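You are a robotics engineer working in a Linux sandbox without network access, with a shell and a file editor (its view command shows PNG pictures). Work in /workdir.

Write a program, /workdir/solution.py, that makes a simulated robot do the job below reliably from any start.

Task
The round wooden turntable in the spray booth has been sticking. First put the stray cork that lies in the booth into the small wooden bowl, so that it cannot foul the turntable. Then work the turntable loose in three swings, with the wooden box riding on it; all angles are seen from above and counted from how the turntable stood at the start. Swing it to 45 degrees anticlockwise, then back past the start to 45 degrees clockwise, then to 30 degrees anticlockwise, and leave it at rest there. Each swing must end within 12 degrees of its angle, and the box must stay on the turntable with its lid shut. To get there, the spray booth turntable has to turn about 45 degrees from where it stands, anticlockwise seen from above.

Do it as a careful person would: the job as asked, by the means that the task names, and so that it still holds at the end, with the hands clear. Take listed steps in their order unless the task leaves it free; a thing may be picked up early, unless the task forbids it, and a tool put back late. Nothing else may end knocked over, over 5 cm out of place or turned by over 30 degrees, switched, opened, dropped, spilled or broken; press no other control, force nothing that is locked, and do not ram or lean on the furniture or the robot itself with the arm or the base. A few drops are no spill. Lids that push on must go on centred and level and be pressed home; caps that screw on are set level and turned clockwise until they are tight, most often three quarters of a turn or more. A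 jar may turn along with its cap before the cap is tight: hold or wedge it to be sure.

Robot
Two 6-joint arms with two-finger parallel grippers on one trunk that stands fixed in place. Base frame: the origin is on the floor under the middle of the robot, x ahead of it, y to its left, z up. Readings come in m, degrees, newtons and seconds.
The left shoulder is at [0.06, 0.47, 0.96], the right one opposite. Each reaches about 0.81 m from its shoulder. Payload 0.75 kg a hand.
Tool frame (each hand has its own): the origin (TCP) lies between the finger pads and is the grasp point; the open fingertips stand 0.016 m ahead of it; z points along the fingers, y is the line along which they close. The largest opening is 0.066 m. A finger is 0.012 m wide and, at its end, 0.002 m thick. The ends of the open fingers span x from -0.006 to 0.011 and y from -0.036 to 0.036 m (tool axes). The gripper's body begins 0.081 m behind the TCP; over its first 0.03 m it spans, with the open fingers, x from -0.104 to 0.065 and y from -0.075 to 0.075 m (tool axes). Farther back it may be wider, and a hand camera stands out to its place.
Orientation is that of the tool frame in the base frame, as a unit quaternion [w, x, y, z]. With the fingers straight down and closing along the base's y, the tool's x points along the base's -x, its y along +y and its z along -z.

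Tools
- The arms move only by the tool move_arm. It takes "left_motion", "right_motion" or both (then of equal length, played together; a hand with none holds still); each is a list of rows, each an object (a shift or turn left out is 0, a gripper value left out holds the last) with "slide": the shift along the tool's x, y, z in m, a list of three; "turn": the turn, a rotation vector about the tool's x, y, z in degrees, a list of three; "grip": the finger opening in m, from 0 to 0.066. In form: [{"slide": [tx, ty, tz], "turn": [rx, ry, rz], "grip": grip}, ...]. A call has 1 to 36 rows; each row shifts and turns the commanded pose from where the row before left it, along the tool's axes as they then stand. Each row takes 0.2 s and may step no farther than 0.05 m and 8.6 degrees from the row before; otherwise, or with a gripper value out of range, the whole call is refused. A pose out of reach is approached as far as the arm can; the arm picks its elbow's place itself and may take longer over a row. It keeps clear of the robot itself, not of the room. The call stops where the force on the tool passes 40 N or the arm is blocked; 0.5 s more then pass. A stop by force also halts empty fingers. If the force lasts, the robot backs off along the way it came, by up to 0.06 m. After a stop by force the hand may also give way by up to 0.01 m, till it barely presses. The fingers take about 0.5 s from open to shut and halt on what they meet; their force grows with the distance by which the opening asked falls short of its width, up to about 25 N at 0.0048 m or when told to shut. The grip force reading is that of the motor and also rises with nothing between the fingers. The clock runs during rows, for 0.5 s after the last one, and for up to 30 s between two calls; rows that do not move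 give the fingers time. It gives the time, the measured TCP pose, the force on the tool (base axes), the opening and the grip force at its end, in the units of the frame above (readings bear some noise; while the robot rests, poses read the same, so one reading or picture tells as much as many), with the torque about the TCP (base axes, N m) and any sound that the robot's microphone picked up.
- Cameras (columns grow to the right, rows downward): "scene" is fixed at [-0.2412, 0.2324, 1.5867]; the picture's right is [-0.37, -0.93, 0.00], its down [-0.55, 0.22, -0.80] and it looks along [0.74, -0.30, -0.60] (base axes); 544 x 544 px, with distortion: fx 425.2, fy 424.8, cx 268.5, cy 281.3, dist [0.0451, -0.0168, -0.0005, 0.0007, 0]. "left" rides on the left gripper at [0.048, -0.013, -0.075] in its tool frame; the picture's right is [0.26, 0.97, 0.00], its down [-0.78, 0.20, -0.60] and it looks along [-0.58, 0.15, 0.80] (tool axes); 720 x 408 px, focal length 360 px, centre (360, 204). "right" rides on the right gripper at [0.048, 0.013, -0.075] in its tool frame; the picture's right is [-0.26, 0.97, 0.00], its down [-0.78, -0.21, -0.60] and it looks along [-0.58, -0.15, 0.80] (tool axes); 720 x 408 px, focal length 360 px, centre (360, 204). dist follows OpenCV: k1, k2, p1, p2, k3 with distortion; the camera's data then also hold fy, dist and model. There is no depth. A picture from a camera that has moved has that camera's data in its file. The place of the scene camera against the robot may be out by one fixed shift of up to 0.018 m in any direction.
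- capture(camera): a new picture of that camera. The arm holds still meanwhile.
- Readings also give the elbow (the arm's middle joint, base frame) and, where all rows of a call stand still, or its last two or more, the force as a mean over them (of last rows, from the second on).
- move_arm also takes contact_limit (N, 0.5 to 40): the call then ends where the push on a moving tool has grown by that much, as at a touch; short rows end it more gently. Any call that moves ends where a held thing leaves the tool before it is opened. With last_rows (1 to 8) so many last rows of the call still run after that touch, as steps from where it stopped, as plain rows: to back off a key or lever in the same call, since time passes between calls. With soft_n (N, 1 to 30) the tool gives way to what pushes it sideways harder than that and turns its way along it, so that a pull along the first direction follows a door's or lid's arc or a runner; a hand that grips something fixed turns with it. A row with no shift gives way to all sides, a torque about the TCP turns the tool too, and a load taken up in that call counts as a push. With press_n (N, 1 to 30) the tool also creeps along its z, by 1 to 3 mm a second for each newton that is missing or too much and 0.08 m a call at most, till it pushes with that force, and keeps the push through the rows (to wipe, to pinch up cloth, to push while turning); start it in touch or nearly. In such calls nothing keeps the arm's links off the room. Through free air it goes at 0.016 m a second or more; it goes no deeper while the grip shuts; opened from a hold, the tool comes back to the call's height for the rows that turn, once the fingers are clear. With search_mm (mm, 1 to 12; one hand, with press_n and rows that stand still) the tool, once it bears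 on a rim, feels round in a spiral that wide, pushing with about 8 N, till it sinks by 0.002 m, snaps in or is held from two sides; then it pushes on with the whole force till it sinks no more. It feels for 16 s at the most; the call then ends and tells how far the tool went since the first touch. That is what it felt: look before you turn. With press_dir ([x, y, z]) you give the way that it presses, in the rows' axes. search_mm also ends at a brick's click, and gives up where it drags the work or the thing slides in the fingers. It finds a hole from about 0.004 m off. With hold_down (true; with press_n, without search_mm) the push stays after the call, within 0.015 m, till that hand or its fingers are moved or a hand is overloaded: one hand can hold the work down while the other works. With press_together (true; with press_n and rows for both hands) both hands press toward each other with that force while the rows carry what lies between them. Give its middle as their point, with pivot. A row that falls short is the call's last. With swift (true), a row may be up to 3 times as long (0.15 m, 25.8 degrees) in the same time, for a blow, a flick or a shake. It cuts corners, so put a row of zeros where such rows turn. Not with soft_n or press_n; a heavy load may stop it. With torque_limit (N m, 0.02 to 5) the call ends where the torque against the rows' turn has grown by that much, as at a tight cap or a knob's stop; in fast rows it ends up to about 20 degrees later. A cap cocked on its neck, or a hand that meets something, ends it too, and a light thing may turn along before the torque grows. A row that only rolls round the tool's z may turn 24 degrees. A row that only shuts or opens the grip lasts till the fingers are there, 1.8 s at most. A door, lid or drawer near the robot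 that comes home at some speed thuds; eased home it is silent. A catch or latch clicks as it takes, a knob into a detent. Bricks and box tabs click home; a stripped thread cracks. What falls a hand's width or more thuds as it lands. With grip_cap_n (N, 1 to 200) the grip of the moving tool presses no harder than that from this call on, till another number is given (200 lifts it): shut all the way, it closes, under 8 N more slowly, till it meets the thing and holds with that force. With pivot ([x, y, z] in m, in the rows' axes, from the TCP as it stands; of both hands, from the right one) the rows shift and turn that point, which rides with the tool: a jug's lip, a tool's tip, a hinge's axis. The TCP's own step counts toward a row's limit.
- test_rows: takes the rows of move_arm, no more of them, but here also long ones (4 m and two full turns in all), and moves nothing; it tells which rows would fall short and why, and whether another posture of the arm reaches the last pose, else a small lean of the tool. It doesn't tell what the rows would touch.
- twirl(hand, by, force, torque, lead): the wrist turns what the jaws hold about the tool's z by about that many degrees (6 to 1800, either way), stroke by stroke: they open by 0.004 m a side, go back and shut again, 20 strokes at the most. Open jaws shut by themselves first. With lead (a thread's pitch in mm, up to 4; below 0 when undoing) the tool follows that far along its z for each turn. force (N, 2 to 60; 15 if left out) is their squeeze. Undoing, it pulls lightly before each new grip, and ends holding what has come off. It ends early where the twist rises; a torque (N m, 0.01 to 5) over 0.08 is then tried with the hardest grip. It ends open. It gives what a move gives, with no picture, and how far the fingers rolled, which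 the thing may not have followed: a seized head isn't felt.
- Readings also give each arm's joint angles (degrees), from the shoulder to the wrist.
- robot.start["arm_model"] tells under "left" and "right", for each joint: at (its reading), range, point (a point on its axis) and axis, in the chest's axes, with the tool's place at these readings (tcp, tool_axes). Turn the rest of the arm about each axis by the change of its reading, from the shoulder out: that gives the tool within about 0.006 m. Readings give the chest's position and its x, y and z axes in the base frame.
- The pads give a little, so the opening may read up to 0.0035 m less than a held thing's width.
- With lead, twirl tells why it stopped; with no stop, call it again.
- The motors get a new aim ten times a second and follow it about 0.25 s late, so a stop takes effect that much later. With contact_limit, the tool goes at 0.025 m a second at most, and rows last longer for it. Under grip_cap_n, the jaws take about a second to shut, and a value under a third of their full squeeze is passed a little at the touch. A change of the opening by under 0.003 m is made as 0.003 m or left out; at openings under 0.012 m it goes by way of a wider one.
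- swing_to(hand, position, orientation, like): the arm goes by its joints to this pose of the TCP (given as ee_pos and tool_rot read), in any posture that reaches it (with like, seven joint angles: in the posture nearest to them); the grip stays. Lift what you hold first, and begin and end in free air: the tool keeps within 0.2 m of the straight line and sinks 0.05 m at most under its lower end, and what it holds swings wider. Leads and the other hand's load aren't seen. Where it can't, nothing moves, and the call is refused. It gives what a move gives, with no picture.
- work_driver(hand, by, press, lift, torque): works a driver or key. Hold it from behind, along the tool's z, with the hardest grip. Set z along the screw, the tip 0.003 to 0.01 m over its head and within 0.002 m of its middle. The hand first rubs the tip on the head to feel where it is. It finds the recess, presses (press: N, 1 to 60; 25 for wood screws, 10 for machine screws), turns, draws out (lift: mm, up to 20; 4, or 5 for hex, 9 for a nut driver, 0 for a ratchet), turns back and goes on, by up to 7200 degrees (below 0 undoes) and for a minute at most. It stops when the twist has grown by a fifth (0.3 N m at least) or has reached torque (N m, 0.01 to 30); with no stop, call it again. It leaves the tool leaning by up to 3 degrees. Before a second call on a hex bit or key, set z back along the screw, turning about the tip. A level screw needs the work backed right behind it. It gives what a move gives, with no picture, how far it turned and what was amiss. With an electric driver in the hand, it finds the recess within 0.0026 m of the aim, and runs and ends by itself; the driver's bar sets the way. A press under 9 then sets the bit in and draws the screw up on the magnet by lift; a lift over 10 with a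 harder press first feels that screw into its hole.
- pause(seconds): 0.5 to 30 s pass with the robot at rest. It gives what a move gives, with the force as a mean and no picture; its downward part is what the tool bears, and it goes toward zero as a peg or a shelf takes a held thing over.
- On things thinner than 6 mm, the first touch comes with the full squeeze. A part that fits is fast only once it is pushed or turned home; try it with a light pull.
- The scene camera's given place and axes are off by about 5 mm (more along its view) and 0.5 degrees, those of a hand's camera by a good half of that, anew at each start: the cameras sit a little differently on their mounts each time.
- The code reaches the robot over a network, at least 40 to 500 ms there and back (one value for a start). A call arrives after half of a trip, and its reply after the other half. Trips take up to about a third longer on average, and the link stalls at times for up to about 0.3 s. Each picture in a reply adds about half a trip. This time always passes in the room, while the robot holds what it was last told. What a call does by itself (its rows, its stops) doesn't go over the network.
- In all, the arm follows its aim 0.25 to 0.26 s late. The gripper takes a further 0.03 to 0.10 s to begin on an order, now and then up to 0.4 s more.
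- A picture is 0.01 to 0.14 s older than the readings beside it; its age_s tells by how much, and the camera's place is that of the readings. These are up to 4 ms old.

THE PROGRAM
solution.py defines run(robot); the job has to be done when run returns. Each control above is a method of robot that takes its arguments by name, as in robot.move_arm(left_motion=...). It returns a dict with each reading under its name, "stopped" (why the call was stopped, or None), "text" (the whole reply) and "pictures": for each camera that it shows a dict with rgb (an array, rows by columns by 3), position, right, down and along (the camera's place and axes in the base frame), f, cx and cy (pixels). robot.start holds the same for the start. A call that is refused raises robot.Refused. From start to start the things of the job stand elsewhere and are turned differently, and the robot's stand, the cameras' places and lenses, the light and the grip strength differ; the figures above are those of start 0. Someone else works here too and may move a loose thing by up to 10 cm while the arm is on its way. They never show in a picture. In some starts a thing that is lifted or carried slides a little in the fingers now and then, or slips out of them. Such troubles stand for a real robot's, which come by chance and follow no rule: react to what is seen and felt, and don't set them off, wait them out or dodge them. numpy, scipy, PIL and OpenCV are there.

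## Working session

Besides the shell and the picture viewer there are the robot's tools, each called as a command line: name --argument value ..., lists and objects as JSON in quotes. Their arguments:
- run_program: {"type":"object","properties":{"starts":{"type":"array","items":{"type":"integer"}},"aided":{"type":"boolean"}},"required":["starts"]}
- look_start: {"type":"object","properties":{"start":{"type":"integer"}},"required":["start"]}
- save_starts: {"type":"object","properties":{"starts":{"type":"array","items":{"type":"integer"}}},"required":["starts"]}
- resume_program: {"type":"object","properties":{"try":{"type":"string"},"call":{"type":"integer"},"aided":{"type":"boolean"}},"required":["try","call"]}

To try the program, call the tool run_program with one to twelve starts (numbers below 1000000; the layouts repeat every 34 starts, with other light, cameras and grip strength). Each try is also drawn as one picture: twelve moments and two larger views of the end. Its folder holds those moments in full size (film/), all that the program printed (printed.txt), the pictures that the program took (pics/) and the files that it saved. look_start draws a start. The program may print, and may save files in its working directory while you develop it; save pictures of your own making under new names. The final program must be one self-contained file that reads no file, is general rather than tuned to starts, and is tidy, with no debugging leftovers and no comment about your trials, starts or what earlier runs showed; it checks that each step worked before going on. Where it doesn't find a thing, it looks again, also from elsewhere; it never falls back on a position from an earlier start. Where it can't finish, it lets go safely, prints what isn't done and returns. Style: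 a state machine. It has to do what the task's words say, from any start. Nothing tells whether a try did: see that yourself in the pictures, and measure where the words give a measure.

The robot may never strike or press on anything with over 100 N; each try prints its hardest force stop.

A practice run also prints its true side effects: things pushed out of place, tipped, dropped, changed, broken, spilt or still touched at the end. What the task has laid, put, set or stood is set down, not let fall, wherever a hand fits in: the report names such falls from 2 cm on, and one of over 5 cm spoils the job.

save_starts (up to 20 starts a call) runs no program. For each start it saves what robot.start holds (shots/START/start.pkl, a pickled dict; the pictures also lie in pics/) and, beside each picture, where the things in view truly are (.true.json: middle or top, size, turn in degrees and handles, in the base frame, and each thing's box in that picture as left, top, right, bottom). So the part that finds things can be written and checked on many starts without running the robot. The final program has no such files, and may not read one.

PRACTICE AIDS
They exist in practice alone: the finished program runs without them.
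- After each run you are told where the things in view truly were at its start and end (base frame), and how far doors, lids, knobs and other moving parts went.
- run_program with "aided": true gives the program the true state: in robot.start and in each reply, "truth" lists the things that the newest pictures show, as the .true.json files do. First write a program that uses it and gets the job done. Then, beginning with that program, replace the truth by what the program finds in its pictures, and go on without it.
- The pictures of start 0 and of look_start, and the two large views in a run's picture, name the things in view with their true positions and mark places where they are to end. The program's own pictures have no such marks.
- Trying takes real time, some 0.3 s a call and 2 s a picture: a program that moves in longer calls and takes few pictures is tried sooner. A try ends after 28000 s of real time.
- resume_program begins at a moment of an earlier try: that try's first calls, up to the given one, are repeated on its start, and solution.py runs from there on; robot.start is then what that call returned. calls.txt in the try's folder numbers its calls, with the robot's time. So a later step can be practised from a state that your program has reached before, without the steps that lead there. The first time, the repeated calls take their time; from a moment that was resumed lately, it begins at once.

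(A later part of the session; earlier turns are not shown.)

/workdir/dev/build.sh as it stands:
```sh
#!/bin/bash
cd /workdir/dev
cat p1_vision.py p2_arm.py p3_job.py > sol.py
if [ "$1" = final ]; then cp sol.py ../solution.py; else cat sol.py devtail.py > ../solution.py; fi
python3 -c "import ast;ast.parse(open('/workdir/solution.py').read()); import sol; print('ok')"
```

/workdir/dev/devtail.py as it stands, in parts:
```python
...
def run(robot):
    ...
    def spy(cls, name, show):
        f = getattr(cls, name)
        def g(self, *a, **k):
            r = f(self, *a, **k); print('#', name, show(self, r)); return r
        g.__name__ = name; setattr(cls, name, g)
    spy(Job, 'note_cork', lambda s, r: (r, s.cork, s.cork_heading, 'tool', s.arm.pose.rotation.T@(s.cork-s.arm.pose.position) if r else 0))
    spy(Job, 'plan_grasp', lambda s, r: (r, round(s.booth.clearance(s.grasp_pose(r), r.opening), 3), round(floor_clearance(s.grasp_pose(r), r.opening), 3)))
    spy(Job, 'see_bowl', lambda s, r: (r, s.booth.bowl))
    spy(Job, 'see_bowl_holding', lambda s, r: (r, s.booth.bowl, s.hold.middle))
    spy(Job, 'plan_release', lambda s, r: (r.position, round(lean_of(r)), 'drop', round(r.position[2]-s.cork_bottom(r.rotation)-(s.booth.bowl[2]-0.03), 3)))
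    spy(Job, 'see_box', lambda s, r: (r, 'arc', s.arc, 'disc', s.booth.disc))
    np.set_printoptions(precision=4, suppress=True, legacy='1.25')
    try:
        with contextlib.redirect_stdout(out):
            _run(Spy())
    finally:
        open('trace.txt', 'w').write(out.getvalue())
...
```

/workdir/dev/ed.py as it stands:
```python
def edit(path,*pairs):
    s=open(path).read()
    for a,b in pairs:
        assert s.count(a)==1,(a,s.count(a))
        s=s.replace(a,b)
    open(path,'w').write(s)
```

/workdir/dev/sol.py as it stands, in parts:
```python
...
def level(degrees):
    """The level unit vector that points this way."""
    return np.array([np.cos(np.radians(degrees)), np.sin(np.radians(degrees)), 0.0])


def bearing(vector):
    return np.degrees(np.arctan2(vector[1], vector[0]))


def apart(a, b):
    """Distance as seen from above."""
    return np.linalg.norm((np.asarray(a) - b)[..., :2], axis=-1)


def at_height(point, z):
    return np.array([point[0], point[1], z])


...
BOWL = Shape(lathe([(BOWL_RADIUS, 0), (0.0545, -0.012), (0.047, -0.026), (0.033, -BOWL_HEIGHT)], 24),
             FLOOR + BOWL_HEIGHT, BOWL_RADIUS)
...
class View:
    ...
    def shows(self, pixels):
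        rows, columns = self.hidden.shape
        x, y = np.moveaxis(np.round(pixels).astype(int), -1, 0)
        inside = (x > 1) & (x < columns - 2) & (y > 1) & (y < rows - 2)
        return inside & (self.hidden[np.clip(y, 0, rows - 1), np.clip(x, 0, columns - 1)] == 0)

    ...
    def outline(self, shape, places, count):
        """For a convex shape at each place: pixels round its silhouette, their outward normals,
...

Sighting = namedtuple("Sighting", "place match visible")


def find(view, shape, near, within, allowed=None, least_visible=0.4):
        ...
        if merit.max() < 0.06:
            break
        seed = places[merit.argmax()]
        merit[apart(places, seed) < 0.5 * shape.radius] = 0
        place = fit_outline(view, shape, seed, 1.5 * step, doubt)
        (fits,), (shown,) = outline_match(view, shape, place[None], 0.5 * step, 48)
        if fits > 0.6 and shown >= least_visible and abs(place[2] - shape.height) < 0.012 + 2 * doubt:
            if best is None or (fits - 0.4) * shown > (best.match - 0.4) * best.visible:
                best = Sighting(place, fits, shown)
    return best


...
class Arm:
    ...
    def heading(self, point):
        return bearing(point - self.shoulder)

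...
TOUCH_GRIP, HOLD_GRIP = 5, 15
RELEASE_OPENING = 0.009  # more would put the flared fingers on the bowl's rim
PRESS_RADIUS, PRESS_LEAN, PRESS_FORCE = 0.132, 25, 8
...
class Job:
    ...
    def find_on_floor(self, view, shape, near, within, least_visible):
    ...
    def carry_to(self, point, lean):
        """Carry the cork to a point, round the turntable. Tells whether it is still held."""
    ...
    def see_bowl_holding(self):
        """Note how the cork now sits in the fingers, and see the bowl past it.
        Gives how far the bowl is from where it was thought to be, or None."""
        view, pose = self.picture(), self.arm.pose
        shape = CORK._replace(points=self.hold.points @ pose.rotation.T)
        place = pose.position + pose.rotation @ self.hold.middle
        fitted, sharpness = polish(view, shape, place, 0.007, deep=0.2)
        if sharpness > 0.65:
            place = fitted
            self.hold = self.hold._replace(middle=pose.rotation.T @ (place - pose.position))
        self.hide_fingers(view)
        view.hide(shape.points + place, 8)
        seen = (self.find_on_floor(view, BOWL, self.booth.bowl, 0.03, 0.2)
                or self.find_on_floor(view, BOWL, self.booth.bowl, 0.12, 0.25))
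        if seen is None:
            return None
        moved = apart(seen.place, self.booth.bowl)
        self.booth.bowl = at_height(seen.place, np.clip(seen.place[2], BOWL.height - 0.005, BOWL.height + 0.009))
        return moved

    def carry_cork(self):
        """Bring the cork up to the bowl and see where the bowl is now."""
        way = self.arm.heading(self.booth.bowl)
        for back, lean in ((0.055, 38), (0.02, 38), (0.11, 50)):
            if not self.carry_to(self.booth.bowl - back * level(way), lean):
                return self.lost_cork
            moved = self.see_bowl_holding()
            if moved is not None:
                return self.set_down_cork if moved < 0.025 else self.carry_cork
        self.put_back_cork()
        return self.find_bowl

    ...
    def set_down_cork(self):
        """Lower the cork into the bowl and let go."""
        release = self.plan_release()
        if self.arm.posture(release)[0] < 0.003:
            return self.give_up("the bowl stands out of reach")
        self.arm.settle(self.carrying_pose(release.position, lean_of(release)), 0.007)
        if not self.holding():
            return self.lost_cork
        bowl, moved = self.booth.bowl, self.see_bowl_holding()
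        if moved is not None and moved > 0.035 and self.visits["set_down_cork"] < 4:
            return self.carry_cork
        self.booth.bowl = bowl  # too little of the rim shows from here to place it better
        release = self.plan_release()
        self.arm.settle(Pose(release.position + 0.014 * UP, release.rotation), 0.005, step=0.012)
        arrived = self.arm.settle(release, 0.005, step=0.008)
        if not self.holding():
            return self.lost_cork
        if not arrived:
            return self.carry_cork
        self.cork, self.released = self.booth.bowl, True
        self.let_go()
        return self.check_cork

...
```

```bash
cd /workdir/dev; python3 - <<'EOF'
from ed import edit
edit('p1_vision.py',
('''Sighting = namedtuple("Sighting", "place match visible")
''','''def sweep_of(view, shape, place):
    """How far round the visible part of a body's outline goes, from end to end (degrees)."""
    (pixels,), (normals,), _ = view.outline(shape, place[None], 48)
    ways = np.sort([bearing(normal) for normal in normals[view.shows(pixels)]])
    return 360 - np.diff(ways, append=ways[0] + 360).max() if len(ways) else 0.0


Sighting = namedtuple("Sighting", "place match visible sweep")
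'''),
('''best = Sighting(place, fits, shown)''','''best = Sighting(place, fits, shown, sweep_of(view, shape, place))'''))
edit('p3_job.py',
('''RELEASE_OPENING = 0.009''','''# Where the bowl shows past the held cork: how far short of it the hand is, and its lean.
BOWL_LOOKS = ((0.058, 40), (0.09, 50), (0.02, 38), (0.14, 50))
RELEASE_OPENING = 0.009'''),
('''        """Note how the cork now sits in the fingers, and see the bowl past it.
        Gives how far the bowl is from where it was thought to be, or None."""
''','''        """Note how the cork now sits in the fingers, and look for the bowl past it."""
'''),
('''        seen = (self.find_on_floor(view, BOWL, self.booth.bowl, 0.03, 0.2)
                or self.find_on_floor(view, BOWL, self.booth.bowl, 0.12, 0.25))
        if seen is None:
            return None
        moved = apart(seen.place, self.booth.bowl)
        self.booth.bowl = at_height(seen.place, np.clip(seen.place[2], BOWL.height - 0.005, BOWL.height + 0.009))
        return moved
''','''        return (self.find_on_floor(view, BOWL, self.booth.bowl, 0.03, 0.2)
                or self.find_on_floor(view, BOWL, self.booth.bowl, 0.12, 0.25))
'''),
('''        way = self.arm.heading(self.booth.bowl)
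        for back, lean in ((0.055, 38), (0.02, 38), (0.11, 50)):
            if not self.carry_to(self.booth.bowl - back * level(way), lean):
                return self.lost_cork
            moved = self.see_bowl_holding()
            if moved is not None:
                return self.set_down_cork if moved < 0.025 else self.carry_cork
''','''        for back, lean in BOWL_LOOKS:
            if not self.carry_to(self.booth.bowl - back * level(self.arm.heading(self.booth.bowl)), lean):
                return self.lost_cork
            seen = self.see_bowl_holding()
            if seen is None:
                continue
            moved = apart(seen.place, self.booth.bowl)
            self.booth.bowl = at_height(seen.place, np.clip(seen.place[2], BOWL.height - 0.005, BOWL.height + 0.009))
            # The bowl's distance is sure only if both of its flanks show, or if two looks agree.
            if seen.sweep > 185 or moved < 0.012:
                return self.set_down_cork if moved < 0.025 else self.carry_cork
'''),
('''        bowl, moved = self.booth.bowl, self.see_bowl_holding()
        if moved is not None and moved > 0.035 and self.visits["set_down_cork"] < 4:
            return self.carry_cork
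        self.booth.bowl = bowl  # too little of the rim shows from here to place it better
''','''        # Too little of the rim shows from here to place the bowl; in doubt, draw back to look again.
        seen = self.see_bowl_holding()
        if (seen is None or apart(seen.place, self.booth.bowl) > 0.03) and self.visits["set_down_cork"] == 1:
            return self.carry_cork
'''))
edit('devtail.py',("lambda s, r: (r, s.booth.bowl, s.hold.middle))","lambda s, r: (r and (round(r.sweep), round(r.visible, 2), round(r.match, 2), round(apart(r.place, s.booth.bowl), 3)), r.place if r else s.booth.bowl, s.hold.middle))"))
EOF
./build.sh; awk 'length>120' sol.py
cd /workdir/runs; python3 - <<'EOF'
import glob,re
n=w=0
for f in sorted(glob.glob('01[5-9]*/trace.txt')):
    L=open(f).read().splitlines(); bad=[]
    for i,l in enumerate(L):
        if l.startswith('# note_cork (True'):
            m=re.search(r'\]\), (None|\d+), ',l); t=re.search(r'cork \[.*?\] (\d+)',L[i-1])
            if m and t:
                n+=1
                if (m.group(1)!='None')!=(int(t.group(1))>45): w+=1; bad.append((L[i-1].split()[0],m.group(1),t.group(1)))
    if bad: print(f,bad)
print(n,w)
EOF
```

```text
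ok
015_start3401/trace.txt [('51', '140', '0'), ('53', '140', '0')]
019_start24/trace.txt [('21', '140', '0'), ('24', '140', '0'), ('26', '140', '0')]
136 5
```

run_program --starts '[24,58,92,65,63,70,69,84]' --aided true

```text
start 24: the program ran to its end; ended at 158 s after 92 calls; force stops 0; side effects: none; picture: runs/020_start24/film.png
truly, at the start (base frame, m): bottle cork middle [0.479, 0.049, 0.887], turned 178.0 degrees; nut bowl middle [0.633, -0.012, 0.891], turned -169.0 degrees; spray booth turntable middle [0.74, 0.25, 0.906], turned to 0.0 degrees (shut 0.0, open 360.0); spray booth fan switch middle [0.431, -0.18, 1.156], turned to -0.0 degrees (shut 0.0, open 50.0)
truly, at the end (base frame, m): bottle cork middle [0.647, -0.017, 0.894], turned -176.0 degrees; nut bowl middle [0.633, -0.012, 0.891], turned -169.0 degrees; spray booth turntable middle [0.74, 0.25, 0.906], turned to 31.5 degrees (shut 0.0, open 360.0); spray booth fan switch middle [0.431, -0.18, 1.156], turned to -0.0 degrees (shut 0.0, open 50.0); keepsake box lid middle [0.738, 0.249, 0.996], turned to -0.0 degrees (shut 0.0, open 100.0); keepsake box middle [0.74, 0.25, 0.954], turned -58.0 degrees; settled paint tin middle [0.52, -0.45, 0.927], turned -90.0 degrees
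truly, parts that move: spray booth turntable turns from 0 (shut) to 360 (open) degrees: 0 at the start, -49.8 to 45.7 on the way, 31.5 at the end; spray booth fan switch turns from 0 (shut) to 50 (open) degrees: -0 at the start, -0 to -0 on the way, -0 at the end; keepsake box lid turns from 0 (shut) to 100 (open) degrees: -0 at the start, -0 to -0 on the way, -0 at the end; lacquer spray can button slides from 0 (shut) to 3 (open) mm: -0 at the start, -0 to -0 on the way, -0 at the end
The swing to 45 degrees ended at 46.
The swing to -45 degrees ended at -47.
The swing to 30 degrees ended at 35.
Done: the cork is in the bowl and the turntable has made its three swings.

start 58: the program ran to its end; ended at 137 s after 81 calls; force stops 0; side effects: none; picture: runs/020_start58/film.png
truly, at the start (base frame, m): bottle cork middle [0.479, 0.049, 0.887], turned 178.0 degrees; nut bowl middle [0.633, -0.012, 0.891], turned -169.0 degrees; spray booth turntable middle [0.74, 0.25, 0.906], turned to 0.0 degrees (shut 0.0, open 360.0); spray booth fan switch middle [0.431, -0.18, 1.156], turned to -0.0 degrees (shut 0.0, open 50.0); settled paint tin middle [0.52, -0.45, 0.927], turned -90.0 degrees; tin shaker door middle [0.729, -0.454, 1.101], turned to 0.0 degrees (shut 0.0, open 110.0)
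truly, at the end (base frame, m): bottle cork middle [0.635, -0.014, 0.894], turned -176.0 degrees; nut bowl middle [0.633, -0.012, 0.891], turned -169.0 degrees; spray booth turntable middle [0.74, 0.25, 0.906], turned to 31.0 degrees (shut 0.0, open 360.0); settled paint tin middle [0.52, -0.45, 0.927], turned -90.0 degrees; spray booth fan switch middle [0.431, -0.18, 1.156], turned to -0.0 degrees (shut 0.0, open 50.0); keepsake box lid middle [0.738, 0.249, 0.996], turned to -0.0 degrees (shut 0.0, open 100.0); keepsake box middle [0.74, 0.25, 0.954], turned -59.0 degrees; tin shaker door middle [0.729, -0.454, 1.101], turned to 0.0 degrees (shut 0.0, open 110.0)
truly, parts that move: spray booth turntable turns from 0 (shut) to 360 (open) degrees: 0 at the start, -50.5 to 46.8 on the way, 31 at the end; spray booth fan switch turns from 0 (shut) to 50 (open) degrees: -0 at the start, -0 to -0 on the way, -0 at the end; tin shaker door turns from 0 (shut) to 110 (open) degrees: 0 at the start, 0 to 0 on the way, 0 at the end; keepsake box lid turns from 0 (shut) to 100 (open) degrees: -0 at the start, -0 to -0 on the way, -0 at the end; lacquer spray can button slides from 0 (shut) to 3 (open) mm: -0 at the start, -0 to -0 on the way, -0 at the end; tin shaker start button slides from 0 (shut) to 4 (open) mm: -0 at the start, -0 to -0 on the way, -0 at the end
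The swing to 45 degrees ended at 47.
The swing to -45 degrees ended at -48.
The swing to 30 degrees ended at 33.
Done: the cork is in the bowl and the turntable has made its three swings.

start 92: the program ran to its end; ended at 157 s after 91 calls; force stops 0; side effects: none; picture: runs/020_start92/film.png
truly, at the start (base frame, m): bottle cork middle [0.479, 0.049, 0.887], turned 178.0 degrees; nut bowl middle [0.633, -0.012, 0.891], turned -169.0 degrees; spray booth turntable middle [0.74, 0.25, 0.906], turned to 0.0 degrees (shut 0.0, open 360.0); settled paint tin middle [0.52, -0.45, 0.927], turned -90.0 degrees; resin inlay tile middle [0.53, -0.85, 0.888], turned -82.0 degrees; tin shaker door middle [0.729, -0.454, 1.101], turned to 0.0 degrees (shut 0.0, open 110.0); curing box door middle [0.729, -0.855, 1.066], turned to 0.0 degrees (shut 0.0, open 110.0); keepsake box lid middle [0.738, 0.25, 0.996], turned to -0.0 degrees (shut 0.0, open 100.0); keepsake box middle [0.74, 0.25, 0.954], turned -90.0 degrees; tin shaker stop button middle [0.734, -0.472, 0.912], slid to -0.0 (shut 0.0, open 0.004); curing box start button middle [0.734, -0.828, 0.906], slid to -0.0 (shut 0.0, open 0.004); spray booth fan switch middle [0.431, -0.18, 1.156], turned to -0.0 degrees (shut 0.0, open 50.0); tin shaker start button middle [0.734, -0.428, 0.912], slid to -0.0 (shut 0.0, open 0.004)
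truly, at the end (base frame, m): bottle cork middle [0.64, -0.022, 0.894], turned -170.0 degrees; nut bowl middle [0.633, -0.012, 0.891], turned -169.0 degrees; spray booth turntable middle [0.74, 0.25, 0.906], turned to 30.9 degrees (shut 0.0, open 360.0); settled paint tin middle [0.52, -0.45, 0.927], turned -90.0 degrees; resin inlay tile middle [0.53, -0.85, 0.888], turned -82.0 degrees; keepsake box lid middle [0.738, 0.249, 0.996], turned to -0.0 degrees (shut 0.0, open 100.0); keepsake box middle [0.74, 0.25, 0.954], turned -59.0 degrees; tin shaker door middle [0.729, -0.454, 1.101], turned to 0.0 degrees (shut 0.0, open 110.0); curing box door middle [0.729, -0.855, 1.066], turned to 0.0 degrees (shut 0.0, open 110.0); tin shaker stop button middle [0.734, -0.472, 0.912], slid to -0.0 (shut 0.0, open 0.004); curing box start button middle [0.734, -0.828, 0.906], slid to -0.0 (shut 0.0, open 0.004); tin shaker start button middle [0.734, -0.428, 0.912], slid to -0.0 (shut 0.0, open 0.004)
truly, parts that move: spray booth turntable turns from 0 (shut) to 360 (open) degrees: 0 at the start, -49.3 to 47.9 on the way, 30.9 at the end; tin shaker door turns from 0 (shut) to 110 (open) degrees: 0 at the start, 0 to 0 on the way, 0 at the end; curing box door turns from 0 (shut) to 110 (open) degrees: 0 at the start, 0 to 0 on the way, 0 at the end; keepsake box lid turns from 0 (shut) to 100 (open) degrees: -0 at the start, -0 to -0 on the way, -0 at the end; tin shaker stop button slides from 0 (shut) to 4 (open) mm: -0 at the start, -0 to -0 on the way, -0 at the end; curing box start button slides from 0 (shut) to 4 (open) mm: -0 at the start, -0 to -0 on the way, -0 at the end; spray booth fan switch turns from 0 (shut) to 50 (open) degrees: -0 at the start, -0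 to -0 on the way, -0 at the end; tin shaker start button slides from 0 (shut) to 4 (open) mm: -0 at the start, -0 to -0 on the way, -0 at the end
The swing to 45 degrees ended at 47.
The swing to -45 degrees ended at -46.
The swing to 30 degrees ended at 33.
Done: the cork is in the bowl and the turntable has made its three swings.

start 65: the program ran to its end; ended at 172 s after 76 calls; force stops 0; side effects: none; picture: runs/020_start65/film.png
truly, at the start (base frame, m): bottle cork middle [0.519, 0.281, 0.887], turned 59.0 degrees; nut bowl middle [0.603, -0.079, 0.891], turned 167.0 degrees; spray booth turntable middle [0.74, 0.25, 0.906], turned to 0.0 degrees (shut 0.0, open 360.0); spray booth fan switch middle [0.431, -0.18, 1.156], turned to -0.0 degrees (shut 0.0, open 50.0); keepsake box lid middle [0.738, 0.25, 0.996], turned to -0.0 degrees (shut 0.0, open 100.0); keepsake box middle [0.74, 0.25, 0.954], turned -90.0 degrees
truly, at the end (base frame, m): bottle cork middle [0.603, -0.078, 0.894], turned 42.0 degrees; nut bowl middle [0.603, -0.079, 0.891], turned 167.0 degrees; spray booth turntable middle [0.74, 0.25, 0.906], turned to 29.8 degrees (shut 0.0, open 360.0); spray booth fan switch middle [0.431, -0.18, 1.156], turned to -0.0 degrees (shut 0.0, open 50.0); keepsake box lid middle [0.738, 0.249, 0.996], turned to -0.0 degrees (shut 0.0, open 100.0); keepsake box middle [0.74, 0.25, 0.954], turned -60.0 degrees; settled paint tin middle [0.52, -0.45, 0.927], turned -90.0 degrees
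truly, parts that move: spray booth turntable turns from 0 (shut) to 360 (open) degrees: 0 at the start, -47.7 to 46.2 on the way, 29.8 at the end; spray booth fan switch turns from 0 (shut) to 50 (open) degrees: -0 at the start, -0 to -0 on the way, -0 at the end; keepsake box lid turns from 0 (shut) to 100 (open) degrees: -0 at the start, -0 to -0 on the way, -0 at the end; lacquer spray can button slides from 0 (shut) to 3 (open) mm: -0 at the start, -0 to -0 on the way, -0 at the end
The swing to 45 degrees ended at 45.
The swing to -45 degrees ended at -45.
The swing to 30 degrees ended at 30.
Done: the cork is in the bowl and the turntable has made its three swings.

start 63: the program ran to its end; ended at 135 s after 75 calls; force stops 0; side effects: none; picture: runs/020_start63/film.png
truly, at the start (base frame, m): bottle cork middle [0.498, -0.032, 0.887], turned 104.0 degrees; nut bowl middle [0.662, 0.028, 0.891], turned -55.0 degrees; spray booth turntable middle [0.59, 0.3, 0.906], turned to 0.0 degrees (shut 0.0, open 360.0); settled paint tin middle [0.37, -0.4, 0.927], turned -90.0 degrees; tin shaker door middle [0.579, -0.404, 1.101], turned to 0.0 degrees (shut 0.0, open 110.0); spray booth fan switch middle [0.281, -0.13, 1.156], turned to -0.0 degrees (shut 0.0, open 50.0); keepsake box lid middle [0.588, 0.3, 0.996], turned to -0.0 degrees (shut 0.0, open 100.0); keepsake box middle [0.59, 0.3, 0.954], turned -90.0 degrees; tin shaker stop button middle [0.584, -0.422, 0.912], slid to -0.0 (shut 0.0, open 0.004); tin shaker start button middle [0.584, -0.378, 0.912], slid to -0.0 (shut 0.0, open 0.004); resin inlay tile middle [0.38, -0.8, 0.888], turned -82.0 degrees; curing box door middle [0.579, -0.805, 1.066], turned to 0.0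 degrees (shut 0.0, open 110.0)
truly, at the end (base frame, m): bottle cork middle [0.663, 0.023, 0.894], turned 130.0 degrees; nut bowl middle [0.662, 0.028, 0.891], turned -55.0 degrees; spray booth turntable middle [0.59, 0.3, 0.906], turned to 28.0 degrees (shut 0.0, open 360.0); settled paint tin middle [0.37, -0.4, 0.927], turned -90.0 degrees; tin shaker door middle [0.579, -0.404, 1.101], turned to 0.0 degrees (shut 0.0, open 110.0); spray booth fan switch middle [0.281, -0.13, 1.156], turned to -0.0 degrees (shut 0.0, open 50.0); keepsake box lid middle [0.588, 0.299, 0.996], turned to -0.0 degrees (shut 0.0, open 100.0); tin shaker stop button middle [0.584, -0.422, 0.912], slid to -0.0 (shut 0.0, open 0.004); tin shaker start button middle [0.584, -0.378, 0.912], slid to -0.0 (shut 0.0, open 0.004); keepsake box middle [0.59, 0.3, 0.954], turned -62.0 degrees; resin inlay tile middle [0.38, -0.8, 0.888], turned -82.0 degrees; curing box door middle [0.579, -0.805, 1.066], turned to 0.0 degrees (shut 0.0, open 110.0)
truly, parts that move: spray booth turntable turns from 0 (shut) to 360 (open) degrees: 0 at the start, -47 to 46 on the way, 28 at the end; tin shaker door turns from 0 (shut) to 110 (open) degrees: 0 at the start, 0 to 0 on the way, 0 at the end; spray booth fan switch turns from 0 (shut) to 50 (open) degrees: -0 at the start, -0 to -0 on the way, -0 at the end; keepsake box lid turns from 0 (shut) to 100 (open) degrees: -0 at the start, -0 to -0 on the way, -0 at the end; tin shaker stop button slides from 0 (shut) to 4 (open) mm: -0 at the start, -0 to -0 on the way, -0 at the end; tin shaker start button slides from 0 (shut) to 4 (open) mm: -0 at the start, -0 to -0 on the way, -0 at the end; curing box door turns from 0 (shut) to 110 (open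) degrees: 0 at the start, 0 to 0 on the way, 0 at the end; lacquer spray can button slides from 0 (shut) to 3 (open) mm: -0 at the start, -0 to -0 on the way, -0 at the end
The swing to 45 degrees ended at 45.
The swing to -45 degrees ended at -45.
The swing to 30 degrees ended at 29.
Done: the cork is in the bowl and the turntable has made its three swings.

start 70: the program ran to its end; ended at 139 s after 73 calls; force stops 0; side effects: none; picture: runs/020_start70/film.png
truly, at the start (base frame, m): bottle cork middle [0.58, 0.046, 0.887], turned -115.0 degrees; nut bowl middle [0.577, -0.079, 0.891], turned -172.0 degrees; spray booth turntable middle [0.74, 0.25, 0.906], turned to 0.0 degrees (shut 0.0, open 360.0); settled paint tin middle [0.52, -0.45, 0.927], turned -90.0 degrees; resin inlay tile middle [0.53, -0.85, 0.888], turned -82.0 degrees; tin shaker door middle [0.729, -0.454, 1.101], turned to 0.0 degrees (shut 0.0, open 110.0); keepsake box lid middle [0.738, 0.25, 0.996], turned to -0.0 degrees (shut 0.0, open 100.0); curing box door middle [0.729, -0.855, 1.066], turned to 0.0 degrees (shut 0.0, open 110.0); keepsake box middle [0.74, 0.25, 0.954], turned -90.0 degrees; spray booth fan switch middle [0.431, -0.18, 1.156], turned to -0.0 degrees (shut 0.0, open 50.0); curing box start button middle [0.734, -0.828, 0.906], slid to -0.0 (shut 0.0, open 0.004)
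truly, at the end (base frame, m): bottle cork middle [0.583, -0.087, 0.894], turned -123.0 degrees; nut bowl middle [0.577, -0.079, 0.891], turned -172.0 degrees; spray booth turntable middle [0.74, 0.25, 0.906], turned to 29.1 degrees (shut 0.0, open 360.0); settled paint tin middle [0.52, -0.45, 0.927], turned -90.0 degrees; resin inlay tile middle [0.53, -0.85, 0.888], turned -82.0 degrees; keepsake box lid middle [0.738, 0.249, 0.996], turned to -0.0 degrees (shut 0.0, open 100.0); keepsake box middle [0.74, 0.25, 0.954], turned -61.0 degrees; tin shaker door middle [0.729, -0.454, 1.101], turned to 0.0 degrees (shut 0.0, open 110.0); curing box door middle [0.729, -0.855, 1.066], turned to 0.0 degrees (shut 0.0, open 110.0); curing box start button middle [0.734, -0.828, 0.906], slid to -0.0 (shut 0.0, open 0.004)
truly, parts that move: spray booth turntable turns from 0 (shut) to 360 (open) degrees: 0 at the start, -48.2 to 45.9 on the way, 29.1 at the end; tin shaker door turns from 0 (shut) to 110 (open) degrees: 0 at the start, 0 to 0 on the way, 0 at the end; keepsake box lid turns from 0 (shut) to 100 (open) degrees: -0 at the start, -0 to -0 on the way, -0 at the end; curing box door turns from 0 (shut) to 110 (open) degrees: 0 at the start, 0 to 0 on the way, 0 at the end; spray booth fan switch turns from 0 (shut) to 50 (open) degrees: -0 at the start, -0 to -0 on the way, -0 at the end; curing box start button slides from 0 (shut) to 4 (open) mm: -0 at the start, -0 to -0 on the way, -0 at the end; lacquer spray can button slides from 0 (shut) to 3 (open) mm: -0 at the start, -0 to -0 on the way, -0 at the end
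The swing to 45 degrees ended at 44.
The swing to -45 degrees ended at -44.
The swing to 30 degrees ended at 29.
Done: the cork is in the bowl and the turntable has made its three swings.

start 69: the program ran to its end; ended at 132 s after 73 calls; force stops 0; side effects: none; picture: runs/020_start69/film.png
truly, at the start (base frame, m): bottle cork middle [0.492, 0.167, 0.887], turned 138.0 degrees; nut bowl middle [0.607, -0.007, 0.891], turned 122.0 degrees; spray booth turntable middle [0.69, 0.25, 0.906], turned to 0.0 degrees (shut 0.0, open 360.0); settled paint tin middle [0.47, -0.45, 0.927], turned -90.0 degrees; spray booth fan switch middle [0.381, -0.18, 1.156], turned to -0.0 degrees (shut 0.0, open 50.0); keepsake box lid middle [0.688, 0.25, 0.996], turned to -0.0 degrees (shut 0.0, open 100.0); tin shaker door middle [0.679, -0.454, 1.101], turned to 0.0 degrees (shut 0.0, open 110.0); keepsake box middle [0.69, 0.25, 0.954], turned -90.0 degrees
truly, at the end (base frame, m): bottle cork middle [0.616, -0.015, 0.894], turned 100.0 degrees; nut bowl middle [0.607, -0.007, 0.891], turned 122.0 degrees; spray booth turntable middle [0.69, 0.25, 0.906], turned to 28.5 degrees (shut 0.0, open 360.0); settled paint tin middle [0.47, -0.45, 0.927], turned -90.0 degrees; spray booth fan switch middle [0.381, -0.18, 1.156], turned to -0.0 degrees (shut 0.0, open 50.0); keepsake box lid middle [0.688, 0.249, 0.996], turned to -0.0 degrees (shut 0.0, open 100.0); tin shaker door middle [0.679, -0.454, 1.101], turned to 0.0 degrees (shut 0.0, open 110.0); keepsake box middle [0.69, 0.25, 0.954], turned -61.0 degrees
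truly, parts that move: spray booth turntable turns from 0 (shut) to 360 (open) degrees: 0 at the start, -46.7 to 47.8 on the way, 28.5 at the end; spray booth fan switch turns from 0 (shut) to 50 (open) degrees: -0 at the start, -0 to -0 on the way, -0 at the end; keepsake box lid turns from 0 (shut) to 100 (open) degrees: -0 at the start, -0 to -0 on the way, -0 at the end; tin shaker door turns from 0 (shut) to 110 (open) degrees: 0 at the start, 0 to 0 on the way, 0 at the end; lacquer spray can button slides from 0 (shut) to 3 (open) mm: -0 at the start, -0 to -0 on the way, -0 at the end; tin shaker start button slides from 0 (shut) to 4 (open) mm: -0 at the start, -0 to -0 on the way, -0 at the end
The swing to 45 degrees ended at 49.
The swing to -45 degrees ended at -43.
The swing to 30 degrees ended at 32.
Done: the cork is in the bowl and the turntable has made its three swings.

start 84: the program ran to its end; ended at 124 s after 73 calls; force stops 0; side effects: none; picture: runs/020_start84/film.png
truly, at the start (base frame, m): bottle cork middle [0.379, 0.237, 0.887], turned 71.0 degrees; nut bowl middle [0.588, 0.026, 0.891], turned -4.0 degrees; spray booth turntable middle [0.64, 0.25, 0.906], turned to 0.0 degrees (shut 0.0, open 360.0); settled paint tin middle [0.42, -0.45, 0.927], turned -90.0 degrees; spray booth fan switch middle [0.331, -0.18, 1.156], turned to -0.0 degrees (shut 0.0, open 50.0); tin shaker door middle [0.629, -0.454, 1.101], turned to 0.0 degrees (shut 0.0, open 110.0); keepsake box lid middle [0.638, 0.25, 0.996], turned to -0.0 degrees (shut 0.0, open 100.0); keepsake box middle [0.64, 0.25, 0.954], turned -90.0 degrees; tin shaker stop button middle [0.634, -0.472, 0.912], slid to -0.0 (shut 0.0, open 0.004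); tin shaker start button middle [0.634, -0.428, 0.912], slid to -0.0 (shut 0.0, open 0.004)
truly, at the end (base frame, m): bottle cork middle [0.589, 0.02, 0.894], turned 66.0 degrees; nut bowl middle [0.588, 0.026, 0.891], turned -4.0 degrees; spray booth turntable middle [0.64, 0.25, 0.906], turned to 30.6 degrees (shut 0.0, open 360.0); settled paint tin middle [0.42, -0.45, 0.927], turned -90.0 degrees; spray booth fan switch middle [0.331, -0.18, 1.156], turned to -0.0 degrees (shut 0.0, open 50.0); tin shaker door middle [0.629, -0.454, 1.101], turned to 0.0 degrees (shut 0.0, open 110.0); keepsake box lid middle [0.638, 0.249, 0.996], turned to -0.0 degrees (shut 0.0, open 100.0); keepsake box middle [0.64, 0.25, 0.954], turned -59.0 degrees; tin shaker stop button middle [0.634, -0.472, 0.912], slid to -0.0 (shut 0.0, open 0.004); tin shaker start button middle [0.634, -0.428, 0.912], slid to -0.0 (shut 0.0, open 0.004)
truly, parts that move: spray booth turntable turns from 0 (shut) to 360 (open) degrees: 0 at the start, -46.9 to 48.1 on the way, 30.6 at the end; spray booth fan switch turns from 0 (shut) to 50 (open) degrees: -0 at the start, -0 to -0 on the way, -0 at the end; tin shaker door turns from 0 (shut) to 110 (open) degrees: 0 at the start, 0 to 0 on the way, 0 at the end; keepsake box lid turns from 0 (shut) to 100 (open) degrees: -0 at the start, -0 to -0 on the way, -0 at the end; tin shaker stop button slides from 0 (shut) to 4 (open) mm: -0 at the start, -0 to -0 on the way, -0 at the end; tin shaker start button slides from 0 (shut) to 4 (open) mm: -0 at the start, -0 to -0 on the way, -0 at the end; lacquer spray can button slides from 0 (shut) to 3 (open) mm: -0 at the start, -0 to -0 on the way, -0 at the end
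The swing to 45 degrees ended at 47.
The swing to -45 degrees ended at -45.
The swing to 30 degrees ended at 32.
Done: the cork is in the bowl and the turntable has made its three swings.
```

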